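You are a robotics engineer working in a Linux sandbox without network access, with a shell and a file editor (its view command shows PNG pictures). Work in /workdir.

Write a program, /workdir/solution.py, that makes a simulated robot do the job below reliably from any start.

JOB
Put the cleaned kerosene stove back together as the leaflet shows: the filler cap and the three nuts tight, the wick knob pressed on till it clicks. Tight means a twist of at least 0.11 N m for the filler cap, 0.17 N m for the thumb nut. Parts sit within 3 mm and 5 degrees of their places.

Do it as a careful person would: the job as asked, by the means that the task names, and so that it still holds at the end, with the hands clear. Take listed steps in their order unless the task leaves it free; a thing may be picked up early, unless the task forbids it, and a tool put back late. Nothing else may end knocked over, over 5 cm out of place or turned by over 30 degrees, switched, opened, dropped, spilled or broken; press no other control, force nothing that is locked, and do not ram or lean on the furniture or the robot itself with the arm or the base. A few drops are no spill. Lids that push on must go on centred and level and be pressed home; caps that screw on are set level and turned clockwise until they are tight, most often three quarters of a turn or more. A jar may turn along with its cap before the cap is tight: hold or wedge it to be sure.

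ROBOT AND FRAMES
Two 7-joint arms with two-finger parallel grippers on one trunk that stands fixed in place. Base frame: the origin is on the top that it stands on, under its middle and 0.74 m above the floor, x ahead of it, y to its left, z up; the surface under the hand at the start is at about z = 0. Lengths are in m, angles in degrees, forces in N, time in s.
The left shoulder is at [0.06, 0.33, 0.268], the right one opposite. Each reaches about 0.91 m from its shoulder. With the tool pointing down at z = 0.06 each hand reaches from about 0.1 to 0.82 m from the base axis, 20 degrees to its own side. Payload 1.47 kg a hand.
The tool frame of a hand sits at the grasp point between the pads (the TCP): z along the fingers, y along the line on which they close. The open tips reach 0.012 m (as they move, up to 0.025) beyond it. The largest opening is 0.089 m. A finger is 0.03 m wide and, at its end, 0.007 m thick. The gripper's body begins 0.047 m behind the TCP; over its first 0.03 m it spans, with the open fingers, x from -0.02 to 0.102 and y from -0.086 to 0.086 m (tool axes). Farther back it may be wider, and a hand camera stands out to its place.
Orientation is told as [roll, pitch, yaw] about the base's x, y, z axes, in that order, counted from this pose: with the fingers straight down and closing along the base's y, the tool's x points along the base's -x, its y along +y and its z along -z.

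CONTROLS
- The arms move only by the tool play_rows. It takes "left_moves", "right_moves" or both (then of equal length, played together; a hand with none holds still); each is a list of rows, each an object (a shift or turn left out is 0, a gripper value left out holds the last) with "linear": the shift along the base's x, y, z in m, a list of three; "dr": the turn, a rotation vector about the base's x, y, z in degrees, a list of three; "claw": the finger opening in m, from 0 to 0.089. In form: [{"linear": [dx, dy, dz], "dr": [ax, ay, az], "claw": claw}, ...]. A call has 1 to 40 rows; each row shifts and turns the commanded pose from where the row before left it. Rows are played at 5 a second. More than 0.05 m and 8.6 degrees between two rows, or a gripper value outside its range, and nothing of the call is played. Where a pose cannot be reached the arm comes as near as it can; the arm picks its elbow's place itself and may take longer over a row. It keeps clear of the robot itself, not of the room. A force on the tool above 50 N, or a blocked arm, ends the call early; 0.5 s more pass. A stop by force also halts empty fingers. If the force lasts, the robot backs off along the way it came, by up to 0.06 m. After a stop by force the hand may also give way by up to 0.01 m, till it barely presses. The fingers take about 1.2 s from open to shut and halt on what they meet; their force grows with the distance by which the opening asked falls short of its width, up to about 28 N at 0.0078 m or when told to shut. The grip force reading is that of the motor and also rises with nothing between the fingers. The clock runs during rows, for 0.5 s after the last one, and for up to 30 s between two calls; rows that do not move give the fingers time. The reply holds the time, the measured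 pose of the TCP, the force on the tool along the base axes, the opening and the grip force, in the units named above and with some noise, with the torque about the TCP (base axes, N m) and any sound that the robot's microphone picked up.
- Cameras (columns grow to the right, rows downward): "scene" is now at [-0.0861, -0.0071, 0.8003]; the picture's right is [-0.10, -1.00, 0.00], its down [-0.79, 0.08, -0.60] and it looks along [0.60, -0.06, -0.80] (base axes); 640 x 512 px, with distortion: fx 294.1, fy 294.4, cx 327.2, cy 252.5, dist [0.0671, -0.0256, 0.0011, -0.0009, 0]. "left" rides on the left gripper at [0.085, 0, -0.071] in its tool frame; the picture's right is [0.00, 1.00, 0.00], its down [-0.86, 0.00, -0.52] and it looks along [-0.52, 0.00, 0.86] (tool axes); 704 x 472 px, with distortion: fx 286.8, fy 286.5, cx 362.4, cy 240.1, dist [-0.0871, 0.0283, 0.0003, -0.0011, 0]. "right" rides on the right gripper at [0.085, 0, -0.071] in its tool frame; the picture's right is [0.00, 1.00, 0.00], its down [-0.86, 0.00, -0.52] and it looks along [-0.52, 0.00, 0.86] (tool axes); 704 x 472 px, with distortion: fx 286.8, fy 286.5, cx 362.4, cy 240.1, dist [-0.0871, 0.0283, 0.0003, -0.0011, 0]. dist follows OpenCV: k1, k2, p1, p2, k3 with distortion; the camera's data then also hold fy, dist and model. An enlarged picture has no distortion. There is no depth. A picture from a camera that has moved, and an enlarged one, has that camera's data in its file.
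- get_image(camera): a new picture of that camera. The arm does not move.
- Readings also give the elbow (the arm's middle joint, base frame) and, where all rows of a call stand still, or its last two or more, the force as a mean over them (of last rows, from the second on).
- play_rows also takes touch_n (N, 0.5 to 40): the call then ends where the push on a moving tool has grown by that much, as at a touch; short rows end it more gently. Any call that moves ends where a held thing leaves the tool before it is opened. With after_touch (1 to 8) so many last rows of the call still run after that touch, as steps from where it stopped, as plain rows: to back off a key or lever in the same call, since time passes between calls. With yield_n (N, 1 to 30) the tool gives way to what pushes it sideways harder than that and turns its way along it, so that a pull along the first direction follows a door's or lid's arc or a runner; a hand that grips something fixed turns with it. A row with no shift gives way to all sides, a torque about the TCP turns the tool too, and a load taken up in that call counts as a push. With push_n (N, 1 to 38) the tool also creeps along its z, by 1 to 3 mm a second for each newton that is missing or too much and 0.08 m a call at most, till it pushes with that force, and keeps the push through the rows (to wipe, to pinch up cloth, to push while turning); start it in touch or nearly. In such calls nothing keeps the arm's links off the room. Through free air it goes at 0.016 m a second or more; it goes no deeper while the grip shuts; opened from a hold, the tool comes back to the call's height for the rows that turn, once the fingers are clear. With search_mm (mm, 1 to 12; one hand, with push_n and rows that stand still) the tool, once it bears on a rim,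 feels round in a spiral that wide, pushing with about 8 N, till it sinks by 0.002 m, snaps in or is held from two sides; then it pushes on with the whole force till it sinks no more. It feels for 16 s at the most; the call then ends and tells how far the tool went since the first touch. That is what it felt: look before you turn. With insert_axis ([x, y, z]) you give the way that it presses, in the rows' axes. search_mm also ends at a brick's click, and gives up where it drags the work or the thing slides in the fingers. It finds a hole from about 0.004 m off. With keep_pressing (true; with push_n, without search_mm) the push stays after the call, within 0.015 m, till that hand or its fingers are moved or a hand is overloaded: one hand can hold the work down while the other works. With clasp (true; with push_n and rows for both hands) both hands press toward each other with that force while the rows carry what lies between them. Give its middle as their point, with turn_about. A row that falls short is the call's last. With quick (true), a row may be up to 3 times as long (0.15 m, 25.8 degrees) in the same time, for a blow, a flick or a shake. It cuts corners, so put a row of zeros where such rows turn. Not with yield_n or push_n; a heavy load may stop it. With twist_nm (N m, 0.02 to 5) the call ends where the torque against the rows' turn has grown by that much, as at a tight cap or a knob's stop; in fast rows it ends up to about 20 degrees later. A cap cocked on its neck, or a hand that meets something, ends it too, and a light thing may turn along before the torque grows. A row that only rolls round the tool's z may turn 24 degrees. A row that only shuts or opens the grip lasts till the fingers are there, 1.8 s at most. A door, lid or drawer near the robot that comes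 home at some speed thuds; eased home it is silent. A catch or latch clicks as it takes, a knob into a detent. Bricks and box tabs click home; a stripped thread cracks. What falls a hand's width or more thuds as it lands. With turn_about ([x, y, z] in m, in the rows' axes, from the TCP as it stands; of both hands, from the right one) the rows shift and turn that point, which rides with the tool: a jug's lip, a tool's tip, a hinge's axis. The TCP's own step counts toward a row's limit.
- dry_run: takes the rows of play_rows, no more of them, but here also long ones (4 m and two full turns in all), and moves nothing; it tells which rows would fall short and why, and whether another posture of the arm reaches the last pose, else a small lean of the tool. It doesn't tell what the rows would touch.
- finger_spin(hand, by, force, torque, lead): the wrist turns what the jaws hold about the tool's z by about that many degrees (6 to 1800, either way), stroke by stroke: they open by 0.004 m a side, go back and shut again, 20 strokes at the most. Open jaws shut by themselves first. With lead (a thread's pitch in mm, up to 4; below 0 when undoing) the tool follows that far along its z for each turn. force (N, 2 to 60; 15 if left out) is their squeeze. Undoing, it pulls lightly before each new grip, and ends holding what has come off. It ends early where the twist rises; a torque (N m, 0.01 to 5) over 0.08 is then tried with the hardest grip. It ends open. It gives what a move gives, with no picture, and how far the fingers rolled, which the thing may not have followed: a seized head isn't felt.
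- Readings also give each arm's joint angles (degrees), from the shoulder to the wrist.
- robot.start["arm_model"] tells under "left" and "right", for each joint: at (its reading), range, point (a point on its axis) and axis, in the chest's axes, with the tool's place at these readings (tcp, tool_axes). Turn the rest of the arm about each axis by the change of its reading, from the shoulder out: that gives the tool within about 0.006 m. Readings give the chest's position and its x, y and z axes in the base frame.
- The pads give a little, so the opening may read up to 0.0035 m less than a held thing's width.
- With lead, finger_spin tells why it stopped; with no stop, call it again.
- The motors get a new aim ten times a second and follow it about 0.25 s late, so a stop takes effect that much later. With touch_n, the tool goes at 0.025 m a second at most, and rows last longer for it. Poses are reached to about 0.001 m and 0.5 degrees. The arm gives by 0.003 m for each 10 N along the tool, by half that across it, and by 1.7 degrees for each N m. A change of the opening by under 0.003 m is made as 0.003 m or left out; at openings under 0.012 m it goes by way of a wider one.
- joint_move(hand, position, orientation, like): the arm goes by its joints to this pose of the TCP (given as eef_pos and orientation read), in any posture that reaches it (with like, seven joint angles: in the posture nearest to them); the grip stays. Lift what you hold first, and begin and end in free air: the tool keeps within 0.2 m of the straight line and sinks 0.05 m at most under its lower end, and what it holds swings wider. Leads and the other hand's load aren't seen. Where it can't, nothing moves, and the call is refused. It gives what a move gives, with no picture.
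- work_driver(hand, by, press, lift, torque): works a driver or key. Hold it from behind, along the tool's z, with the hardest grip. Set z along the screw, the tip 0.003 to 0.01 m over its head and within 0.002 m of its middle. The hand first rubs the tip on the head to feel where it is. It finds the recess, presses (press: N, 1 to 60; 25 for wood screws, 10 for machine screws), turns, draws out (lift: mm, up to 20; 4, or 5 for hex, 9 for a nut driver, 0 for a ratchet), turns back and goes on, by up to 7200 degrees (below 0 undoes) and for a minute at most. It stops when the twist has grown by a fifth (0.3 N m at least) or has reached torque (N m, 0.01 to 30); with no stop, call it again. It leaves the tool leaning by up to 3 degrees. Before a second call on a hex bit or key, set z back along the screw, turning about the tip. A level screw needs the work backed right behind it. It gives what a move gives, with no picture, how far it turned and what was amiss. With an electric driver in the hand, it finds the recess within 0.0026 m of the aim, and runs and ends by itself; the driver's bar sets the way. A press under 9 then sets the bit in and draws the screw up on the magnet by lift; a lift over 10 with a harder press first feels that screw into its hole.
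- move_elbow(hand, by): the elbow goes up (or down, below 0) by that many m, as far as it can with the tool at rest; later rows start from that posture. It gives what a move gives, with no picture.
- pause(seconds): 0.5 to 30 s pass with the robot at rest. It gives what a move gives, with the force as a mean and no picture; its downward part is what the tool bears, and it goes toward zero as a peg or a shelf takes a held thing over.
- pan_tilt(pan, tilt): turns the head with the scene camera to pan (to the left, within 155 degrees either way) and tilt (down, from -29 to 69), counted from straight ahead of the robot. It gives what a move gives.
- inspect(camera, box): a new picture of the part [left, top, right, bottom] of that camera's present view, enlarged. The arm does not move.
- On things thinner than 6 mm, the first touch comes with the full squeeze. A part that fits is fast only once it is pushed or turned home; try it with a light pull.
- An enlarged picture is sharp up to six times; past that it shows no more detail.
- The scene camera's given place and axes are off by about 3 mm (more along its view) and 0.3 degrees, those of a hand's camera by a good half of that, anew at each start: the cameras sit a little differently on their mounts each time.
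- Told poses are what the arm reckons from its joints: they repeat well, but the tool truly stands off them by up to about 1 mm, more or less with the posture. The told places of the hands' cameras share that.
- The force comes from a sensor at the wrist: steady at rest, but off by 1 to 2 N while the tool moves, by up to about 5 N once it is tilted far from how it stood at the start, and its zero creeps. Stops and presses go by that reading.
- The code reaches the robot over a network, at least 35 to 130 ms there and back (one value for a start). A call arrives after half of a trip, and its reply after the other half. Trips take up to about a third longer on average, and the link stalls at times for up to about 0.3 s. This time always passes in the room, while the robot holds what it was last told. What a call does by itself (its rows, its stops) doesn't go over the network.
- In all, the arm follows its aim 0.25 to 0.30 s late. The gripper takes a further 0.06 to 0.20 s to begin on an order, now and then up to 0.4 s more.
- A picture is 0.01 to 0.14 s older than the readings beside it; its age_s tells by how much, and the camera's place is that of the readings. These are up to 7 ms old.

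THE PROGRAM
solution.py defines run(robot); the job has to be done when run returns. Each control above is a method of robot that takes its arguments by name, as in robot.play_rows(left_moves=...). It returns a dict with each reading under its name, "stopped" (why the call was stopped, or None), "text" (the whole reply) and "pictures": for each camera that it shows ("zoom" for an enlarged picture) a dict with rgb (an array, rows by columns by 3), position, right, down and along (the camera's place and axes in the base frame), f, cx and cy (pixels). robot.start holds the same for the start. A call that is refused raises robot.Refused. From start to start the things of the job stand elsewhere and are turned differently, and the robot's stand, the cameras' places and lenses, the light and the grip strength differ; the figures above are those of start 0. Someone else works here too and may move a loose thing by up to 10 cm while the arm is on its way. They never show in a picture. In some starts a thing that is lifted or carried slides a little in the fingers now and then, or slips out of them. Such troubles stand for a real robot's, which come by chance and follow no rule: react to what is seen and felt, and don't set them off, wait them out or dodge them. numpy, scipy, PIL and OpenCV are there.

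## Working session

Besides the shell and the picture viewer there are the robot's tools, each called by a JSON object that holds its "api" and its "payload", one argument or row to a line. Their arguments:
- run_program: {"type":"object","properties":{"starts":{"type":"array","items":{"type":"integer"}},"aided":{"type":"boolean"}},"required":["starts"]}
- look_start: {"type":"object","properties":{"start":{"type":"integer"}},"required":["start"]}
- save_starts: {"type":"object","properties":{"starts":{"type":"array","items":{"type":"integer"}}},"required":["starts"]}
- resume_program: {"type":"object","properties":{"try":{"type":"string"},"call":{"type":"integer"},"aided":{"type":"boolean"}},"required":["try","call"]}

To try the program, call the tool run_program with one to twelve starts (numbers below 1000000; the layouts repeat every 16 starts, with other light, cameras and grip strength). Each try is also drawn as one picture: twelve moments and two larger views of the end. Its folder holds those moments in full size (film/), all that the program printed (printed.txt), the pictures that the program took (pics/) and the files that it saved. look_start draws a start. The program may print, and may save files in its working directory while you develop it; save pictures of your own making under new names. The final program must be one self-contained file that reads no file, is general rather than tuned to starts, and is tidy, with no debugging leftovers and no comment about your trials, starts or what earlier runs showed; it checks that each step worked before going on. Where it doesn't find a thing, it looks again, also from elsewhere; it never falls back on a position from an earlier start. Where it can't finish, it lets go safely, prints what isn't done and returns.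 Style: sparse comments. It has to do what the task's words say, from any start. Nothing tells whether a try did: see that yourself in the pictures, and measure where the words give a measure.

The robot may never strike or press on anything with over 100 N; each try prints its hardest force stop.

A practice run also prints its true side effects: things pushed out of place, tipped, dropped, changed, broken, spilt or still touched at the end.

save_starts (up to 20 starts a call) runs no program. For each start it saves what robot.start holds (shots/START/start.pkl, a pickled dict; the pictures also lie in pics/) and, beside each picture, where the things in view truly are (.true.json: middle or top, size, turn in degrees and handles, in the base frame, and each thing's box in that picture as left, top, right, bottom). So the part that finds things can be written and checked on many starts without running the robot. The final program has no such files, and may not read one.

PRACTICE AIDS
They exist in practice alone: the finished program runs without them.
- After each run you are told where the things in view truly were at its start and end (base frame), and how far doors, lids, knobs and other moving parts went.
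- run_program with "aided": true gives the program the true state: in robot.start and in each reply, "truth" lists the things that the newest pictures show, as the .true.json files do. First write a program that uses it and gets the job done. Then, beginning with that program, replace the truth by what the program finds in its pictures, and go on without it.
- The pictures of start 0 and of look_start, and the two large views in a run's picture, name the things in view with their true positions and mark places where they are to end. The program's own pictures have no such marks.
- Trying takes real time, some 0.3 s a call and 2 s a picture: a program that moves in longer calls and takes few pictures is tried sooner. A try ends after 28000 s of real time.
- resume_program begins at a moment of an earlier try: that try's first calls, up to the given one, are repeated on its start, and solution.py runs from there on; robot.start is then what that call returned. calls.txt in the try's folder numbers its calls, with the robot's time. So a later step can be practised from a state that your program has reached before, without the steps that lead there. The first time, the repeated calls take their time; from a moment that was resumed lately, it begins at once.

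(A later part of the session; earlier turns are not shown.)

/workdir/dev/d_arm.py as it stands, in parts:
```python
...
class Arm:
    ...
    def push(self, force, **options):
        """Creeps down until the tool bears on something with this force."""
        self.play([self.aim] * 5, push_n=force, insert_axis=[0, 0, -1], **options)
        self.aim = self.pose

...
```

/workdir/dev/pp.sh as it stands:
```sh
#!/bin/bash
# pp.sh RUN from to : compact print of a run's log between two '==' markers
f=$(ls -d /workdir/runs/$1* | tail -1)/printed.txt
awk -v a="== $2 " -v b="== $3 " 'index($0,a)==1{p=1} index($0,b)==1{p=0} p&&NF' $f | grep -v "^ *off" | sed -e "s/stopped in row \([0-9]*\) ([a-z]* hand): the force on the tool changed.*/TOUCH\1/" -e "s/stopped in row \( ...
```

```bash
cd /workdir/dev; ./pp.sh 020_start70 0 1 | grep -v "fit " | awk '/short/{p=1} p' | sed 's/stops so far.*//' | cut -c1-140 | head -75
```

```text
 short 1.6292
 #84 l n2 [684.5 44.6 94.0] [0.6 8.5 160.2] F [-0.2 -0.2 0.6] Tz0.02 w 0.0256 
 #85 l n1 [683.7 44.7 93.9] [0.6 8.4 160.2] F [-0.1 -0.2 0.2] Tz0.01 w 0.0352 
 #86 l n5 {t18} [683.9 44.8 119.5] [0.6 8.5 160.2] F [0.1 -0.1 0.2] Tz0.0 w 0.0352 
 #87 l n5 [683.7 44.7 233.5] [0.6 8.4 160.2] F [-0.2 -0.2 0.1] Tz0.01 w 0.0352 
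 #88 l n3 [682.3 44.9 233.2] [0.1 9.9 160.2] F [0.0 -0.1 0.3] Tz0.01 w 0.0 
 #89 l n14 [682.0 44.6 122.2] [-0.1 10.3 160.1] F [0.0 -0.2 0.3] Tz0.02 w 0.0 
 #90 l n11 {t3} [682.4 44.6 108.6] [-0.1 10.2 160.1] F [-0.1 -0.1 1.0] Tz0.0 w 0.0 TOUCH10
 #91 l n2 [682.5 44.6 108.6] [-0.1 10.2 160.1] F [-0.1 -0.2 0.8] Tz0.0 w 0.0 
 #92 l n3 [682.9 44.5 108.5] [-0.1 10.3 160.1] F [-0.3 0.1 2.9] Tz0.01 w 0.0 
 #93 l n3 [682.7 44.4 108.4] [-0.1 10.4 160.1] F [-0.8 0.5 5.2] Tz0.01 w 0.0 
 #94 l n3 [682.6 44.5 108.3] [-0.1 10.5 160.1] F [-1.3 0.1 7.4] Tz0.01 w 0.0 
 #95 l n3 [682.6 44.5 108.3] [-0.1 10.5 160.1] F [-2.8 0.7 10.1] Tz0.01 w 0.0 
 #96 l n3 [682.1 44.8 107.6] [-0.1 10.5 160.1] F [-3.5 1.7 12.1] Tz0.01 w 0.0 
 #97 l n3 [681.7 45.0 107.3] [0.0 10.6 160.1] F [-3.6 1.8 13.4] Tz0.0 w 0.0 
 #98 l n3 [681.6 45.0 107.3] [0.0 11.0 160.1] F [-2.2 0.4 14.7] Tz0.0 w 0.0 
 #99 l n3 [681.6 45.0 107.3] [0.0 11.0 160.1] F [-3.7 1.2 17.2] Tz0.01 w 0.0 
 #100 l n3 [681.4 44.9 107.2] [0.0 11.2 160.1] F [-2.7 1.1 19.0] Tz0.01 w 0.0 
 #101 l n3 [681.3 45.0 107.2] [0.1 11.4 160.1] F [-0.9 -0.2 20.3] Tz0.0 w 0.0 
 #102 l n3 [681.3 45.0 107.2] [0.1 11.4 160.1] F [-2.3 0.5 23.0] Tz0.0 w 0.0 
 #103 l n3 [681.2 45.0 107.2] [0.0 11.6 160.1] F [-2.0 0.6 24.9] Tz0.01 w 0.0 
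 #104 l n3 [681.2 45.0 107.2] [0.0 11.8 160.2] F [-1.9 1.1 26.9] Tz0.01 w 0.0 
 #105 l n3 [681.2 45.0 107.1] [0.0 11.8 160.2] F [-3.4 1.8 29.4] Tz0.01 w 0.0 
 #106 l n3 [681.1 45.0 107.1] [0.1 12.1 160.1] F [-2.3 0.9 30.8] Tz0.0 w 0.0 
 #107 l n3 [681.0 45.0 107.1] [0.0 12.2 160.1] F [-1.5 0.9 32.7] Tz0.0 w 0.0 
 #108 l n3 [681.0 45.0 107.0] [0.1 12.3 160.1] F [-2.3 0.5 35.1] Tz-0.01 w 0.0 
 #109 l n3 [680.9 45.0 107.0] [0.1 12.5 160.1] F [-1.8 0.5 37.1] Tz0.0 w 0.0 
 #110 l n3 [680.9 45.0 106.9] [0.1 12.5 160.1] F [-3.5 1.5 39.7] Tz-0.01 w 0.0 
 #111 l n3 [680.7 45.3 107.1] [0.1 12.7 160.1] F [3.9 -1.7 31.0] Tz-0.02 w 0.0 
 #112 l n3 [680.7 45.5 107.1] [0.1 12.6 160.1] F [7.0 -3.5 23.5] Tz-0.02 w 0.0 
 #113 l n3 [678.7 46.6 107.5] [0.1 12.1 160.2] F [5.5 -2.8 18.1] Tz0.01 w 0.0 
 #114 l n3 [676.6 47.8 107.5] [0.0 11.3 160.1] F [-1.5 0.1 2.6] Tz0.03 w 0.0 stopped in row 3 (left hand): the force on the tool passed its 
 #115 l n2 [676.6 47.8 107.5] [0.0 11.3 160.2] F [-1.9 -0.1 2.2] Tz0.02 w 0.0 
 #116 l n3 [676.5 47.9 107.5] [0.0 11.4 160.2] F [-0.3 -0.4 0.8] Tz0.03 w 0.0 
 #117 l n2 {t18} [676.4 47.7 112.4] [0.0 11.4 160.2] F [-0.3 -0.2 0.1] Tz0.02 w 0.0 
 #118 l n5 [676.1 47.5 232.7] [0.0 11.4 160.2] F [-0.1 -0.3 0.2] Tz0.01 w 0.0 
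 sits [ 1.469 -0.501 1.462] 2.2 0.6 0.7
wick knob: it has not clicked
 #121 l n3 [682.4 44.0 232.6] [-0.1 10.3 160.2] F [-0.3 -0.2 0.4] Tz0.02 w 0.0 
 #122 l n14 [682.5 44.5 122.7] [0.1 9.9 160.2] F [-0.1 -0.3 0.4] Tz0.02 w 0.0 
 #123 l n11 {t3} [682.8 44.5 108.7] [0.1 9.9 160.2] F [-0.6 0.1 0.9] Tz0.01 w 0.0 TOUCH11
 #124 l n2 [682.8 44.5 108.7] [0.1 9.9 160.2] F [-0.3 0.0 0.5] Tz0.01 w 0.0 
 #125 l n3 [683.0 44.4 108.7] [0.1 9.9 160.2] F [-1.3 0.3 2.9] Tz0.01 w 0.0 
 #126 l n3 [682.8 44.4 108.6] [0.0 10.1 160.2] F [-1.4 0.8 5.0] Tz0.02 w 0.0 
 #127 l n3 [682.8 44.5 108.5] [0.1 10.2 160.2] F [-2.3 0.5 7.5] Tz0.02 w 0.0 
 #128 l n3 [682.4 44.7 108.3] [0.1 10.3 160.2] F [-1.9 0.7 9.3] Tz0.01 w 0.0 
 #129 l n3 [682.1 44.8 107.7] [0.1 10.3 160.2] F [-2.4 0.9 10.6] Tz0.01 w 0.0 
 #130 l n3 [681.4 45.1 106.9] [0.1 10.2 160.2] F [-4.3 1.8 13.2] Tz0.01 w 0.0 
 #131 l n3 [681.2 45.2 106.9] [0.2 10.6 160.2] F [-1.4 0.2 13.5] Tz0.01 w 0.0 
 #132 l n3 [681.2 45.2 106.9] [0.2 10.6 160.2] F [-2.9 0.9 16.0] Tz0.02 w 0.0 
 #133 l n3 [681.1 45.2 106.9] [0.2 10.8 160.2] F [-2.6 1.0 17.7] Tz0.03 w 0.0 
 #134 l n3 [681.0 45.2 106.9] [0.2 11.0 160.2] F [-1.8 1.1 19.6] Tz0.04 w 0.0 
 #135 l n3 [681.0 45.3 106.9] [0.2 11.1 160.2] F [-2.5 0.8 21.8] Tz0.02 w 0.0 
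 #136 l n3 [680.9 45.3 106.8] [0.2 11.3 160.2] F [-1.5 0.6 23.4] Tz0.04 w 0.0 
 #137 l n3 [680.9 45.2 106.8] [0.2 11.3 160.2] F [-3.0 1.2 26.1] Tz0.04 w 0.0 
 #138 l n3 [680.8 45.6 106.9] [0.3 11.6 160.2] F [-2.2 0.6 27.7] Tz0.03 w 0.0 
 #139 l n3 [680.7 45.6 106.9] [0.2 11.7 160.3] F [-2.0 0.7 29.4] Tz0.04 w 0.0 
 #140 l n3 [680.7 45.5 106.8] [0.2 11.7 160.3] F [-3.6 1.5 32.1] Tz0.05 w 0.0 
 #141 l n3 [680.6 45.6 106.8] [0.3 12.0 160.2] F [-2.4 0.4 33.7] Tz0.05 w 0.0 
 #142 l n3 [680.5 45.6 106.7] [0.3 12.2 160.3] F [-1.5 0.5 35.6] Tz0.05 w 0.0 
 #143 l n3 [680.8 45.1 108.4] [0.2 12.2 160.2] F [-0.7 0.4 3.6] Tz0.03 w 0.0 stopped in row 3 (left hand): the arm was blocked; the commande
 #144 l n2 [681.0 45.1 108.4] [0.2 12.3 160.2] F [-1.1 0.4 4.1] Tz0.02 w 0.0 
 #145 l n3 [680.9 45.1 108.4] [0.2 12.3 160.3] F [-1.1 0.5 5.3] Tz0.03 w 0.0 
 #146 l n3 [680.9 45.0 108.3] [0.2 12.4 160.3] F [-2.5 1.2 7.9] Tz0.02 w 0.0 
 #147 l n3 [680.4 45.4 108.0] [0.3 12.5 160.2] F [-2.2 0.8 9.5] Tz0.02 w 0.0 
 #148 l n3 [680.3 45.9 107.6] [0.3 12.6 160.2] F [-3.5 1.3 11.9] Tz0.03 w 0.0 
 #149 l n3 [679.7 46.0 107.0] [0.3 12.6 160.3] F [-4.5 1.8 13.3] Tz0.04 w 0.0 
 #150 l n3 [679.6 46.0 107.0] [0.3 12.8 160.3] F [-3.7 1.6 15.1] Tz0.05 w 0.0 
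 #151 l n3 [678.3 46.2 107.5] [0.3 12.9 160.2] F [2.1 -1.5 7.2] Tz0.01 w 0.0 
 #152 l n3 [678.3 46.1 107.5] [0.3 12.7 160.2] F [1.0 -0.8 5.2] Tz0.02 w 0.0 
 #153 l n3 [677.3 47.0 107.4] [0.2 12.4 160.2] F [-0.4 0.0 4.2] Tz0.03 w 0.0 
 #154 l n3 [676.4 47.6 107.4] [0.3 12.2 160.2] F [-1.4 0.0 3.2] Tz0.01 w 0.0 
 #155 l n3 [676.3 47.7 107.5] [0.2 12.2 160.2] F [-0.2 -0.3 1.0] Tz0.01 w 0.0 
 #156 l n2 {t18} [676.0 47.8 112.3] [0.2 12.2 160.2] F [-0.1 -0.2 0.3] Tz0.01 w 0.0 
 #157 l n5 [675.7 47.5 230.0] [0.2 12.2 160.2] F [-0.1 -0.2 0.2] Tz0.02 w 0.0 
```

```bash
cd /workdir/dev; for s in 64 65; do grep -B1 -A2 "leant" ../runs/020_start$s/printed.txt | grep -v "^ *off\|^--\|fit " | sed -e 's/ F \[[^]]*\] T \[[^]]*\]//; s/, / /g; s/ w [0-9.]* [0-9.]*//; s/on something//' | cut -c1-170 | head -22; echo; done
```

```text
  #354 r n15  [643.8 -513.9 228.9] [0.0 -0.5 77.4]   
  #355 r n4  [643.8 -512.0 139.7] [-0.1 0.1 77.5]  the right upper arm leant  up to 6 N [-19.6 31.9 3.0 87.9 -1.9 60.2 86.4]
  #357 r n14  [704.7 -475.0 140.0] [0.0 0.2 167.6]  the right upper arm leant  up to 14 N [-25.0 44.5 19.4 69.4 -14.5 68.3 7.0]
  #358 r n0 {'hand': 'right' 'by': 0.1} [704.8 -474.9 139.9] [0.0 0.2 167.6]  the right upper arm leant  up to 6 N [-25.0 44.5 19.4 69.4 -14.5 68.3 7.0]
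   elbow -0.034 -0.034 [-25.   44.5  19.4  69.4 -14.5  68.3   7. ]
  #360 r n3  [703.4 -474.5 159.3] [0.0 0.1 167.3]  the right upper arm leant  up to 8 N [-24.8 43.4 19.4 68.0 -14.0 70.7 6.9]
  #361 r n0 {'hand': 'right' 'by': 0.1} [703.3 -474.5 159.2] [0.0 0.1 167.3]   
   elbow -0.033 -0.033 [-24.8  43.4  19.4  68.  -14.   70.7   6.9]
  #362 r n14  [665.6 -414.8 159.4] [0.2 -0.2 -102.6]  the right upper arm leant  up to 5 N [-36.1 36.2 37.8 85.7 -23.6 65.9 -71.4]
  #363 r n0 {'hand': 'right' 'by': 0.1} [665.4 -415.3 159.5] [0.1 -0.1 -102.7]   
   elbow -0.069 -0.059 [-32.3  34.7  32.3  85.8 -19.7  65.2 -73.6]
   study [ 0.595 -0.565  0.022] 90 -> [ 0.595 -0.565  0.021] 87.1 0.59
  #387 r n10  [564.7 -591.2 142.0] [-0.2 47.2 -140.7]  the right upper arm leant  up to 5 N [-75.4 27.3 38.3 112.7 43.9 46.0 -112.4]
  #388 r n0 {'hand': 'right' 'by': 0.1} [564.7 -591.4 142.0] [-0.2 47.1 -140.7]   
   elbow -0.056 -0.041 [ -69.    25.4   30.9  112.2   47.9   48.3 -114.7]

  #701 l n4  [689.6 206.1 59.1] [-15.7 -16.9 153.4]  the left upper arm leant  up to 10 N [19.8 58.9 -4.2 55.3 -14.8 80.2 -7.4]
  #702 l n6 {'touch_n': 4} [690.1 205.5 36.3] [-15.7 -16.8 153.5]  the left upper arm leant  up to 19 N [19.7 60.7 -4.2 55.7 -14.8 78.0 -6.7]
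  #703 l n1  [689.6 205.3 36.1] [-15.7 -16.7 153.5]  the left upper arm leant  up to 19 N [19.8 60.4 -4.2 56.3 -14.9 77.6 -6.5]
  #704 l n3 {'touch_n': 18} [689.8 205.4 47.1] [-15.7 -16.8 153.5]  the left upper arm leant  up to 14 N [19.8 59.7 -4.2 55.8 -14.8 78.9 -7.0]
  #705 l n3  [689.5 206.1 80.7] [-15.7 -16.8 153.5]  the left upper arm leant  up to 6 N [19.9 57.3 -4.3 54.6 -14.7 82.3 -8.0]
  #706 l n9  [642.3 214.6 268.5] [-15.5 -16.9 153.3]   
  #707 l n11  [450.5 22.5 269.5] [0.4 30.1 -151.9]   
```

```bash
cd /workdir/dev; ls; wc -l *.py; cat build.sh; cat d_arm.py
```

```text
a_geom.py
b_shapes.py
base.py
build.sh
c_vision.py
collect.py
d_arm.py
det.py
e_plan.py
ed.py
f_scene.py
g_find.py
h_job.py
lib.py
m1.py
m2.py
mont.py
o0
o1
offline.py
old
pp.sh
replay.py
sm.sh
steps.py
t1.py
t10.py
t2.py
t3.py
t4.py
t5.py
t5_0.pkl
t5_1.pkl
t6.py
t7.py
t8.py
t9.py
tank.pkl
tri.py
truth.py
y_run.py
zaid.py
zcollect.py
zdev.py
zexp.py
zrun.py
zsteps.py
   171 a_geom.py
    61 b_shapes.py
    50 base.py
   254 c_vision.py
    15 collect.py
   239 d_arm.py
    27 det.py
   103 e_plan.py
     4 ed.py
   185 f_scene.py
   170 g_find.py
   311 h_job.py
    61 lib.py
    23 m1.py
    37 m2.py
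    22 mont.py
    33 offline.py
    32 replay.py
     6 steps.py
    26 t1.py
    26 t10.py
    19 t2.py
    14 t3.py
     5 t4.py
    22 t5.py
    23 t6.py
     8 t7.py
    21 t8.py
    41 t9.py
    10 tri.py
     7 truth.py
    16 y_run.py
    88 zaid.py
    23 zcollect.py
   101 zdev.py
    30 zexp.py
    36 zrun.py
     3 zsteps.py
  2323 total
#!/bin/bash
# build.sh [extra files...]: concatenates the sources into solution.py
cd /workdir/dev; cat [a-y]_*.py "$@" > ../solution.py; python3 -m py_compile ../solution.py && wc -l ../solution.py


OPEN, WRIST = 0.089, 0.247


class Retry(Exception):
    """A step went wrong in a way that a fresh look may mend."""


class GiveUp(Exception):
    """The job cannot be finished."""


def upright(yaw, at=(0, 0, 0)):
    return pose(turn(Z, yaw) @ DOWN, at)


def lean_and_yaw(T):
    lean = swing(-Z, T[:3, 2])
    return Rotation.from_matrix(lean).as_rotvec(), bearing(lean.T @ T[:3, :3] @ DOWN @ X)


def difference(a, b):
    return b[:3, 3] - a[:3, 3], Rotation.from_matrix(b[:3, :3] @ a[:3, :3].T).as_rotvec(degrees=True)


def between(a, b, share):
    move, spin = difference(a, b)
    return pose(turn(spin, share) @ a[:3, :3], a[:3, 3] + share * move)


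class Arm:
    """One arm with its camera. aim is the commanded pose, grasp the tool's pose in the frame of the part that
    it holds, free the height above which the hand may move sideways."""

    def __init__(self, robot, name):
        self.robot, self.name, self.side = robot, name, 1 if name == "left" else -1
        self.shoulder = np.add(robot.start["chest position"], robot.start["arm_model"][name]["point"][0])
        self.heard = ""
        self.read(robot.start)
        self.aim, self.mount, self.moving = self.pose, np.zeros(6), False
        self.other = self.table = self.part = self.grasp = self.grip = None
        self.free = 0.0
        self.lens = robot.start["pictures"][name]
        self.eye = inv(self.pose) @ View(self.lens, self.mount).told

    def read(self, reply):
        if self.name + "_eef_pos" in reply:
            at, turned, self.force, self.torque, self.opening, self.joints, self.elbow = (
                np.array(reply[f"{self.name}_{key}"])
                for key in ("eef_pos", "orientation", "wrist_force", "torque", "gripper_width", "joint angles", "elbow"))
            self.pose = pose(Rotation.from_euler("xyz", turned, degrees=True).as_matrix() @ DOWN, at)
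            self.opening = float(self.opening)
        self.heard += "".join(re.findall(r"heard:(.*)", reply["text"]))
        return reply

    def look(self, point=None, half=None):
        """An enlarged picture round a point, or the whole view."""
        self.settle()
        size = np.array(self.lens["rgb"].shape[1::-1])
        low, high = np.zeros(2), size
        if point is not None:
            q = carry(inv(self.pose @ self.eye), point)
            K = np.array([[self.lens["f"], 0, self.lens["cx"]], [0, self.lens["f"], self.lens["cy"]], [0, 0, 1]])
            uv = cv2.projectPoints(q[None], np.zeros(3), np.zeros(3), K, np.asarray(self.lens["dist"], float))[0].ravel()
            span = size / 2 * np.clip(2 * half * self.lens["f"] / max(q[2], 0.03) / size[1], 1 / 6, 1)
            low = np.clip(uv - span, 0, size - 2 * span)
            high = low + 2 * span
        reply = self.read(self.robot.inspect(camera=self.name, box=[int(v) for v in (*low, *high)]))
        view = View(reply["pictures"]["zoom"], self.mount, table=self.table)
        view.hands = self.hand()[:2] + self.other.hand()
        return view

    def hand(self):
        return [(shape, self.pose) for shape in gripper(round(self.opening / MM))]

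    def stretch(self, T):
        """Distance from the shoulder to the wrist that a tool pose takes; the arm spans 0.649 m."""
        axis = T[:3, 2]
        v = T[:3, 3] - WRIST * axis - self.shoulder
        return np.hypot(v @ axis, np.linalg.norm(v - (v @ axis) * axis) - 0.076)

    def outward(self, point):
        return bearing(point - self.shoulder)

    def winding(self, T):
        """The tool's yaw counted from the arm's direction; the wrist has its stop near 0 and 360."""
        return (lean_and_yaw(T)[1] - self.outward(T[:3, 3])) % 360

    def effort(self, T, rise=0.0):
        """A cost for a tool pose that has to be left upward; infinite where the arm cannot do so."""
        stretch, off, lean = max(self.stretch(T), self.stretch(raised(T, rise))), abs(self.winding(T) - 180), angle(T[:3, 2], -Z)
        if stretch > 0.638 or off > 135 or gap(T[:3, 3], self.shoulder) < 0.2:
            return np.inf
        return max(stretch - 0.6, 0) / 0.04 + (off / 135) ** 4 + (lean / 30) ** 2

    def within_reach(self, T, limit=0.62):
        while self.stretch(T) > limit and gap(T[:3, 3], self.shoulder) > 0.3:
            T = pose(at=-0.003 * heading(self.outward(T[:3, 3]))) @ T
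        return T

    def ascent(self, T, height):
        """Poses from T up to a height, as straight as the reach allows."""
        rise, limit = height - T[2, 3], max(self.stretch(T), 0.625)
        if rise < MM:
            return [T]
        middle, top = (self.within_reach(raised(T, share * rise), limit) for share in (0.5, 1))
        return [T, middle, top] if gap(top[:3, 3], T[:3, 3]) > 5 * MM else [T, top]

    def lift_elbow(self):
        """The elbow drifts sideways in time, which brings the upper arm down on to things."""
        wrist = carry(self.pose, -WRIST * Z)
        aside = (self.elbow - self.shoulder) @ heading(self.outward(wrist) + 90)
        if abs(aside) > 0.03:
            self.read(self.robot.move_elbow(hand=self.name, by=0.1))
            print('   elbow', round(aside, 3), round((self.elbow - self.shoulder) @ heading(self.outward(wrist) + 90), 3), self.joints)

    def path(self, goal, step=0.045, swivel=8.0, start=None):
        """Poses along a straight line to goal that turn the wrist the way round that it can."""
        start = self.aim if start is None else start
        (lean0, yaw0), (lean1, yaw1) = lean_and_yaw(start), lean_and_yaw(goal)
        spin = (yaw1 - yaw0 + 180) % 360 - 180
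        if abs(spin) > 20:
            wound = self.winding(start)
            if np.allclose(start[:3, :3], self.aim[:3, :3]):
                wound += 360 * round((180 + self.side * self.joints[6] - wound) / 360)
            spin += 360 * round((self.winding(goal) - wound - spin) / 360)
        move = goal[:3, 3] - start[:3, 3]
        if np.linalg.norm(move) < 1.5 * MM and np.linalg.norm(lean1) < 0.01 and np.linalg.norm(lean0) < 0.01:
            swivel *= 2
        sweep = np.hypot(spin, np.degrees(np.linalg.norm(lean1 - lean0))) + abs(spin) * np.linalg.norm(lean1) ** 2 / 4
        count = int(np.ceil(max(np.linalg.norm(move) / step, sweep / swivel, 1)))
        return [pose(Rotation.from_rotvec(lean0 + s * (lean1 - lean0)).as_matrix() @ turn(Z, yaw0 + s * spin) @ DOWN,
                     start[:3, 3] + s * move) for s in np.arange(1, count + 1) / count]

    def play(self, poses, claw=None, **options):
        """Runs through the poses; returns whether something stopped the tool early."""
        for first in range(0, len(poses), 40):
            part = [self.aim, *poses[first:first + 40]]
            rows = [dict(zip(("linear", "dr"), (v.tolist() for v in difference(a, b)))) for a, b in zip(part, part[1:])]
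            if claw is not None:
                rows[0]["claw"] = float(np.clip(claw, 0, OPEN))
            stopped = self.read(self.robot.play_rows(**{self.name + "_moves": rows}, **options))["stopped"]
            self.follow(part, stopped)
            if self.part and self.opening < self.grip - 2.5 * MM:
                self.part.lose(self.pose[:3, 3])
                self.part = None
                raise Retry("it slipped out of the fingers")
            if stopped:
                return True
        return False

    def follow(self, poses, stopped):
        """Keeps aim up to date after a call."""
        def error(T):
            move, spin = difference(T, self.pose)
            return np.linalg.norm(move) + MM * np.linalg.norm(spin)

        self.aim, self.moving = poses[-1], bool(stopped) or len(poses) < 3 or poses[-3] is not poses[-1]
        if stopped:
            self.aim = min((between(a, b, s) for a, b in zip(poses, poses[1:]) for s in np.linspace(0, 1, 11)), key=error)
        if "measured" in (stopped or "") or error(self.aim) > 3 * MM + 0.8 * MM * np.linalg.norm(self.force):
            self.aim = self.pose

    def settle(self):
        """Waits till the tool is at rest; returns the force on it."""
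        if self.moving:
            self.play([self.aim] * 2)
        return self.force

    def go(self, *goals, claw=None):
        """A move through free air."""
        for goals in (goals, goals[-1:]):
            poses = []
            for goal in goals:
                poses += poses[-1:] + self.path(goal, start=poses[-1] if poses else None)
            if self.play(poses + poses[-1:] * 2, claw):
                self.free = min(self.aim[2, 3] + 0.1, 0.4)
                raise Retry("the hand was stopped on its way")
            self.aim = between(self.aim, self.pose, 0.7)
            self.lift_elbow()
            move, spin = difference(self.pose, goals[-1])
            if np.linalg.norm(move) < 3 * MM and np.linalg.norm(spin) < 2:
                return
        raise Retry("the hand fell short of its goal")

    def steer(self, goal, point=np.zeros(3)):
        """A small, exact move: the measured place of a point of the tool decides."""
        for _ in range(3):
            poses = self.path(goal, 0.01, 3)
            self.play(poses + poses[-1:] * 2)
            self.aim = between(self.aim, self.pose, 0.7)
            if np.linalg.norm((carry(goal, point) - carry(self.pose, point)) * [1, 1, 0.6]) < 0.8 * MM:
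                break

    def step(self, move):
        self.play([pose(at=move) @ self.aim] * 3)

    def feel(self, height, force=5.0, step=0.005):
        """A slow move up or down that ends at a touch; returns whether it did."""
        return self.play(self.path(raised(self.aim, height), step), touch_n=force)

    def push(self, force, **options):
        """Creeps down until the tool bears on something with this force."""
        self.play([self.aim] * 5, push_n=force, insert_axis=[0, 0, -1], **options)
        self.aim = self.pose

    def jaws(self, opening):
        self.part = None
        self.play([self.aim], claw=opening)

    def clasp(self, part):
        self.jaws(0)
        if not -5 * MM < self.opening - part.width < 2 * MM:
            raise Retry("the fingers did not close on it")
        self.grip = self.opening

    def unload(self, rest):
        """Gives way until the force is about what it was at rest."""
        for _ in range(5):
            load = self.settle() - rest
            if np.linalg.norm(load) < 2.5:
                break
            share = [0.25, 0.25, 0.4] if load[2] < 5 else [0.1, 0.1, 0.4]
            self.step(np.clip(load * share, -6, 6) * MM)

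    def twist(self, point):
        """The torque on the tool about the vertical through a point."""
        force = self.settle()
        return (self.torque + np.cross(self.pose[:3, 3] - point, force))[2]

    def withdraw(self, gently=0.025):
        """Straight up into free air, at first by feel."""
        height = self.free - self.aim[2, 3]
        if height > MM and self.feel(min(height, gently), 18):
            raise Retry("the hand caught on something")
        poses, self.free = self.ascent(self.aim, self.free)[1:], 0.0
        if poses:
            self.go(*poses)
```

```bash
cd /workdir/dev; cat h_job.py y_run.py
```

```text
class Job(Finder):
    """Moves the parts."""

    def plan(self, part, start, goals):
        """The cheapest arm, spin of the part's frame and grasp that take the part from start to one of the goals, or None."""
        terrain, best = self.terrain(), (np.inf,)
        for (cost, grasp), arm in itertools.product(part.grasps(), self.arms):
            if cost >= best[0] or not goals:
                break
            picks = terrain.costs(arm, part, start, grasp, part.opening, self.lift(part, start))
            cost += picks.min() + 10 * max(-arm.side * start[1, 3], 0)
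            if cost < best[0]:
                cost += self.placing(terrain, arm, part, goals, grasp)[0]
            if cost < best[0]:
                best = cost, arm, start @ spun(part.spins[picks.argmin()]), grasp
        return best[1:] or None

    def lift(self, part, T):
        """How far a part at T has to rise to be free."""
        return ABOVE - part.lowest(T) if self.on_stove(T) else 0.045

    def placing(self, terrain, arm, part, goals, grasp):
        """The cost and the pose of the part for the best goal and spin at which to set it down."""
        best = np.inf, None
        for goal in goals:
            cost = terrain.costs(arm, part, goal, grasp, part.release, self.lift(part, goal))
            if part.twist and self.on_stove(goal):
                cost = cost + 12 / (strokes(cost) + 2)
            if cost.min() < best[0]:
                best = cost.min(), goal @ spun(part.spins[cost.argmin()])
        return best

    def destinations(self, part):
        """Its seats; else spots at which to stand it for a new grip; else ones at which to lay it, top toward the robot."""
        seats = [self.tank @ place for place in self.seats(part)]
        yield seats
        spots = self.free_spots(part)
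        yield [spot for spot in spots if self.plan(part, spot, seats)]
        yield [spot @ spun(a) @ pose(turn(Y, 90), Z * part.shape.radius) for spot in spots for a in (140, 180, 220)]

    def pick(self, part):
        if part.doubtful:
            self.study(part)
        plan = next(filter(None, (self.plan(part, part.at, goals) for goals in self.destinations(part))), None)
        if plan is None:
            part.lose(part.at[:3, 3])
            self.bumps = []
            raise Retry("no hand can take it where it lies")
        arm, part.at, grasp = plan
        self.stand_by(arm.other)
        top = TANK.height if self.on_stove(part.at) else carry(part.at, part.shape.points)[:, 2].max()
        rise = top + 0.03 - carry(part.at @ grasp, Z * finger_tip(part.opening))[2]
        self.travel(arm, raised(part.at @ grasp, rise), claw=part.opening)
        self.confirm(part, arm)
        self.reach(arm, part, part.at @ grasp, rise)
        arm.clasp(part)
        grasp = inv(part.at) @ arm.pose
        arm.part, arm.grasp = part, grasp @ shift(y=carry(inv(grasp), part.hold)[1])
        arm.free, part.at = arm.aim[2, 3] + self.lift(part, part.at), None
        arm.withdraw(0.035 if part.shape is POST else 0.012)

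    def reach(self, arm, part, tool, rise):
        """Lowers the open fingers round a part."""
        arm.free, rise = arm.aim[2, 3], min(rise - 0.02, 2 * part.shape.size)
        arm.steer(raised(tool, rise))
        if arm.feel(-rise, 4, 0.004):
            arm.step(MM * Z)
            if arm.pose[2, 3] - tool[2, 3] > 0.5 * part.depth + 3 * MM:
                self.bumps.append((fingertips(arm.opening), arm.pose))
                raise Retry("the fingers met something beside it")

    def deliver(self, part, arm):
        terrain = self.terrain()
        options = (self.placing(terrain, arm, part, goals, arm.grasp)[1] for goals in self.destinations(part))
        goal = next((T for T in options if T is not None), None)
        if goal is None:
            raise GiveUp(f"there is no room to set the {part.name} down")
        self.travel(arm, raised(goal, self.lift(part, goal)) @ arm.grasp)
        if self.on_stove(goal):
            self.mount(part, arm, inv(self.tank) @ goal)
        else:
            self.set_down(part, arm, goal)

    def set_down(self, part, arm, goal):
        arm.free, rest = arm.aim[2, 3] + 0.02, arm.settle()
        arm.feel((goal @ arm.grasp)[2, 3] - arm.aim[2, 3] - 0.01, 3, 0.003)
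        arm.unload(rest)
        part.at, part.doubtful = arm.pose @ inv(arm.grasp), True
        arm.jaws(part.opening)
        arm.withdraw()

    def mount(self, part, arm, place):
        """Puts the held part in its place, which is given in the tank's frame."""
        arm.free, arm.heard = arm.aim[2, 3], ""
        self.hover(part, arm, place, ABOVE)
        if part.entry + 0.04 < ABOVE:
            if arm.feel(part.entry + 0.015 - ABOVE):
                raise Retry("it met something over its place")
            self.hover(part, arm, place, part.entry + 0.015)
        rest, tool = arm.settle(), self.tank @ place @ arm.grasp
        self.enter(part, arm, tool)
        short = self.lower(part, arm, tool, rest)
        print('   short', short * 1e3)
        if part.shape is NUT:
            room = strokes(self.terrain().costs(arm, part, arm.aim @ inv(arm.grasp), arm.grasp, part.release, 0))[0]
            self.stroke(part, arm, arm.aim @ inv(arm.grasp), arm.grasp, min(10 * room, 90))
        arm.unload(rest)
        part.place, part.clicked = place, "snap" in arm.heard
        arm.jaws(part.release)
        arm.free = arm.aim[2, 3] + ABOVE - carry(arm.aim, Z * finger_tip(part.release))[2]
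        arm.withdraw()

    def hover(self, part, arm, place, height):
        """Brings the held part over its place, by sight."""
        for _ in range(4):
            self.sight(arm, carry(self.tank @ place, Z * (part.entry - part.seat)))
            tool = raised(self.tank @ place, height - part.seat) @ arm.grasp
            move, spin = difference(arm.pose, tool)
            arm.play(arm.path(tool, 0.01, 3))
            if np.linalg.norm(move[:2]) < 2.5 * MM and np.linalg.norm(spin) < 2:
                break

    def enter(self, part, arm, tool):
        """Dabs the held part on what guides it until it goes on."""
        entry = raised(tool, part.entry - part.seat)
        arm.steer(raised(entry, 3 * MM), inv(arm.grasp)[:3, 3])
        for seek in (lambda: arm.feel(-9 * MM, 4, 0.0015), lambda: arm.push(6, search_mm=4)):
            seek()
            arm.settle()
            print('   entered', (entry[2, 3] - arm.pose[2, 3]) * 1e3, (carry(arm.pose, inv(arm.grasp)[:3, 3]) - carry(tool, inv(arm.grasp)[:3, 3])) * 1e3)
            if arm.pose[2, 3] < entry[2, 3] - 2.5 * MM:
                return
        raise Retry("it would not go on")

    def lower(self, part, arm, tool, rest):
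        """Slides the held part down toward its seat, easing off side loads; returns how far short it stayed."""
        stuck = 0
        while stuck < (1 if part.twist or part.shape is KNOB else 3):
            load, height = arm.settle() - rest, arm.pose[2, 3] - tool[2, 3]
            print('   load', load, 'height', height * 1e3)
            if np.linalg.norm(load[:2]) > 1.2:
                arm.step(np.clip(load * [1, 1, 0] * 0.25, -1, 1) * MM)
            touched = arm.feel(-min(height + 3 * MM, 0.035), 3 + stuck, 0.004 if height > 0.03 else 0.002)
            if touched and arm.pose[2, 3] - tool[2, 3] < 1.5 * MM or height < -3 * MM:
                break
            stuck = stuck + 1 if height - (arm.pose[2, 3] - tool[2, 3]) < 1 * MM else 0
        return arm.pose[2, 3] - tool[2, 3]

    def stance(self, part, seat):
        """The best arm and grasp for working on a part that is on the stove."""
        terrain, best = self.terrain(), (np.inf,)
        for (cost, grasp), arm in itertools.product(part.grasps(), self.arms):
            if cost < best[0]:
                placing, T = self.placing(terrain, arm, part, [seat], grasp)
                cost += placing + 2 * (arm is not self.busy())
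                if cost < best[0]:
                    best = cost, arm, inv(seat) @ T @ grasp
        if len(best) == 1:
            raise GiveUp(f"no hand can get at the {part.name}")
        self.stand_by(best[1].other)
        return best[1:]

    def busy(self):
        return min(self.arms, key=lambda arm: gap(arm.aim[:3, 3], self.tank[:3, 3]))

    def press(self, part):
        """Pushes the knob home with shut fingers."""
        seat = self.where(part)
        arm, grasp = self.stance(part, seat)
        tool = pose((seat @ grasp)[:3, :3], carry(seat, Z * part.shape.height)) @ shift(z=-finger_tip(0))
        self.travel(arm, raised(tool, ABOVE - part.seat - part.shape.height), claw=0)
        arm.free = arm.aim[2, 3]
        arm.steer(raised(tool, 0.016))
        rest, arm.heard = arm.settle(), ""
        arm.feel(-0.02, 3, 0.002)
        for _ in range(25):
            load = arm.settle() - rest
            if re.search("snap|click", arm.heard) or load[2] > 38:
                break
            arm.step(np.r_[np.clip(load[:2] * 0.3, -1.5, 1.5), -2] * MM)
        arm.unload(rest)
        part.clicked = bool(re.search("snap|click", arm.heard))
        arm.withdraw(0.005)

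    def stroke(self, part, arm, T, grasp, span):
        """Turns the part at T clockwise under a light push; returns whether a growing twist ended that."""
        poses = [raised(T, -(2 + a / 150) * MM) @ spun(-a) @ grasp for a in np.linspace(0, span, int(span / 7.5) + 2)]
        return arm.play(poses, twist_nm=part.twist + 0.03)

    def nip(self, part, arm, T, grasp, span, rest):
        """Turns the part at T on in small steps till it is well tight; returns the highest twist."""
        turned = twist = most = 0.0
        seen = []
        while turned < min(span, 50 if most > 0.05 else 15) and most < 1.25 * part.twist + 0.025:
            turned += 1.5 if twist > 0.04 else 3
            arm.play([raised(T, -MM) @ spun(-turned) @ grasp] * 3)
            twist = arm.twist(T[:3, 3]) - rest
            most = max(most, twist)
            seen.append(twist)
        print('   nip', np.round(seen, 2))
        return most

    def tighten(self, part):
        """Screws the part down stroke by stroke; returns whether it came tight under a fresh grip."""
        place = raised(part.place, 1.5 * MM)
        arm, grasp = self.stance(part, self.tank @ place)
        rise = ABOVE + 0.01 - carry(self.tank @ place @ grasp, Z * finger_tip(part.release))[2]
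        self.travel(arm, raised(self.tank @ place @ grasp, rise), claw=part.release)
        self.track(arm)
        self.reach(arm, part, self.tank @ place @ grasp, rise)
        span = np.clip(10 * strokes(self.terrain().costs(arm, part, self.tank @ place, grasp, part.release, 0))[0], 20, 270)
        resists, tight, total = False, False, 0
        for count in range(70):
            if count % 6 == 0:
                self.track(arm)
            T = self.tank @ place
            arm.steer(T @ grasp)
            rest = arm.twist(T[:3, 3])
            arm.clasp(part)
            if resists:
                twist = self.nip(part, arm, T, grasp, span, rest)
                resists, tight = twist > 0.06, twist > part.twist + 0.035
            else:
                resists = self.stroke(part, arm, T, grasp, span) or arm.twist(T[:3, 3]) - rest > 0.06
            arm.jaws(part.release)
            turned = (lean_and_yaw(T @ grasp)[1] - lean_and_yaw(arm.aim)[1] + 20) % 360 - 20
            total += turned
            if tight or total > 3000:
                break
            step = 16 if angle(arm.aim[:3, 2], -Z) < 1 else 8
            arm.play([T @ spun(-a) @ grasp for a in np.linspace(turned, 0, int(abs(turned) / step) + 2)])
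        print('   tightened', count, span, round(total), tight)
        TRUTH(arm, part)
        arm.withdraw(0.012)
        return tight

    def recall(self, part):
        """Looks whether a part that was lost over the stove has fallen into a place of its own."""
        for place in self.seats(part):
            if part.place is None and part.last is not None and gap(part.last, (self.tank @ place)[:3, 3]) < part.shape.radius + 0.04:
                views = self.close_ups(part, place, self.busy())
                if self.sits(part, place, views, 0.45, 8 * MM * (part.shape in (KNOB, CAP, NUT))):
                    part.place = place

    def bring(self, part):
        """Gets a part to its place from wherever it is, by way of the table if need be."""
        for _ in range(4):
            if part.at is None and not any(arm.part for arm in self.arms):
                self.recall(part)
                if part.place is None and not self.find(part):
                    raise GiveUp(f"the {part.name} is nowhere to be seen")
            if part.at is not None:
                self.pick(part)
            for arm in self.arms:
                if arm.part:
                    self.deliver(part, arm)
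            if part.place is not None:
                return
        raise Retry("it never got to the stove")

    def install(self, part):
        if part.place is None:
            self.bring(part)
        if part.twist and not self.tighten(part):
            raise Retry("it does not come tight")
        if part.shape is KNOB and not part.clicked:
            self.press(part)
        if not self.examine(part, self.busy()):
            if part.twist or part.clicked:
                raise Retry("it does not sit as it should")
            part.lose(self.where(part)[:3, 3])
            raise Retry("it is not in its place")
        if part.shape is KNOB and not part.clicked:
            raise Retry("it has not clicked")
        part.done, self.stove = True, self.stove.joined(part.shape, part.place[:3, 3])

    def recover(self):
        """Brings the hands back into free air."""
        for arm in self.arms:
            if arm.free and not arm.part:
                arm.jaws(arm.opening + 8 * MM)
            arm.withdraw()

    def attempt(self, name, step, *arguments):
        for _ in range(7):
            try:
                self.recover()
                return step(*arguments)
            except (Retry, self.arms[0].robot.Refused) as trouble:
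                print(f"{name}: {trouble}")
        raise GiveUp(f"{name}: failed seven times")

    def let_go(self):
        """Sets down whatever a hand still holds, and takes both hands aside."""
        for arm in self.arms:
            if arm.part:
                part = arm.part
                spots = itertools.chain([self.free_spots(part)], self.destinations(part))
                goals = (self.placing(self.terrain(), arm, part, goals, arm.grasp)[1] for goals in spots)
                goal = next((T for T in goals if T is not None and not self.on_stove(T)), None)
                if goal is None:
                    goal = arm.aim @ inv(arm.grasp)
                    goal = raised(goal, -part.lowest(goal))
                else:
                    self.travel(arm, raised(goal, self.lift(part, goal)) @ arm.grasp)
                self.set_down(part, arm, goal)
        if self.tank is not None:
            for arm in sorted(self.arms, key=lambda arm: arm is not self.busy()):
                self.stand_by(arm)


def run(robot):
    job = Job(robot)
    try:
        job.attempt("survey", job.survey)
        for part in job.parts:
            job.attempt(part.name, job.install, part)
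    except GiveUp as trouble:
        print(trouble)
    try:
        job.attempt("clearing the hands", job.let_go)
    except GiveUp as trouble:
        print(trouble)
    left = [part.name for part in job.parts if not part.done]
    print("Not done: " + ", ".join(left) if left else "The stove is assembled.")
```

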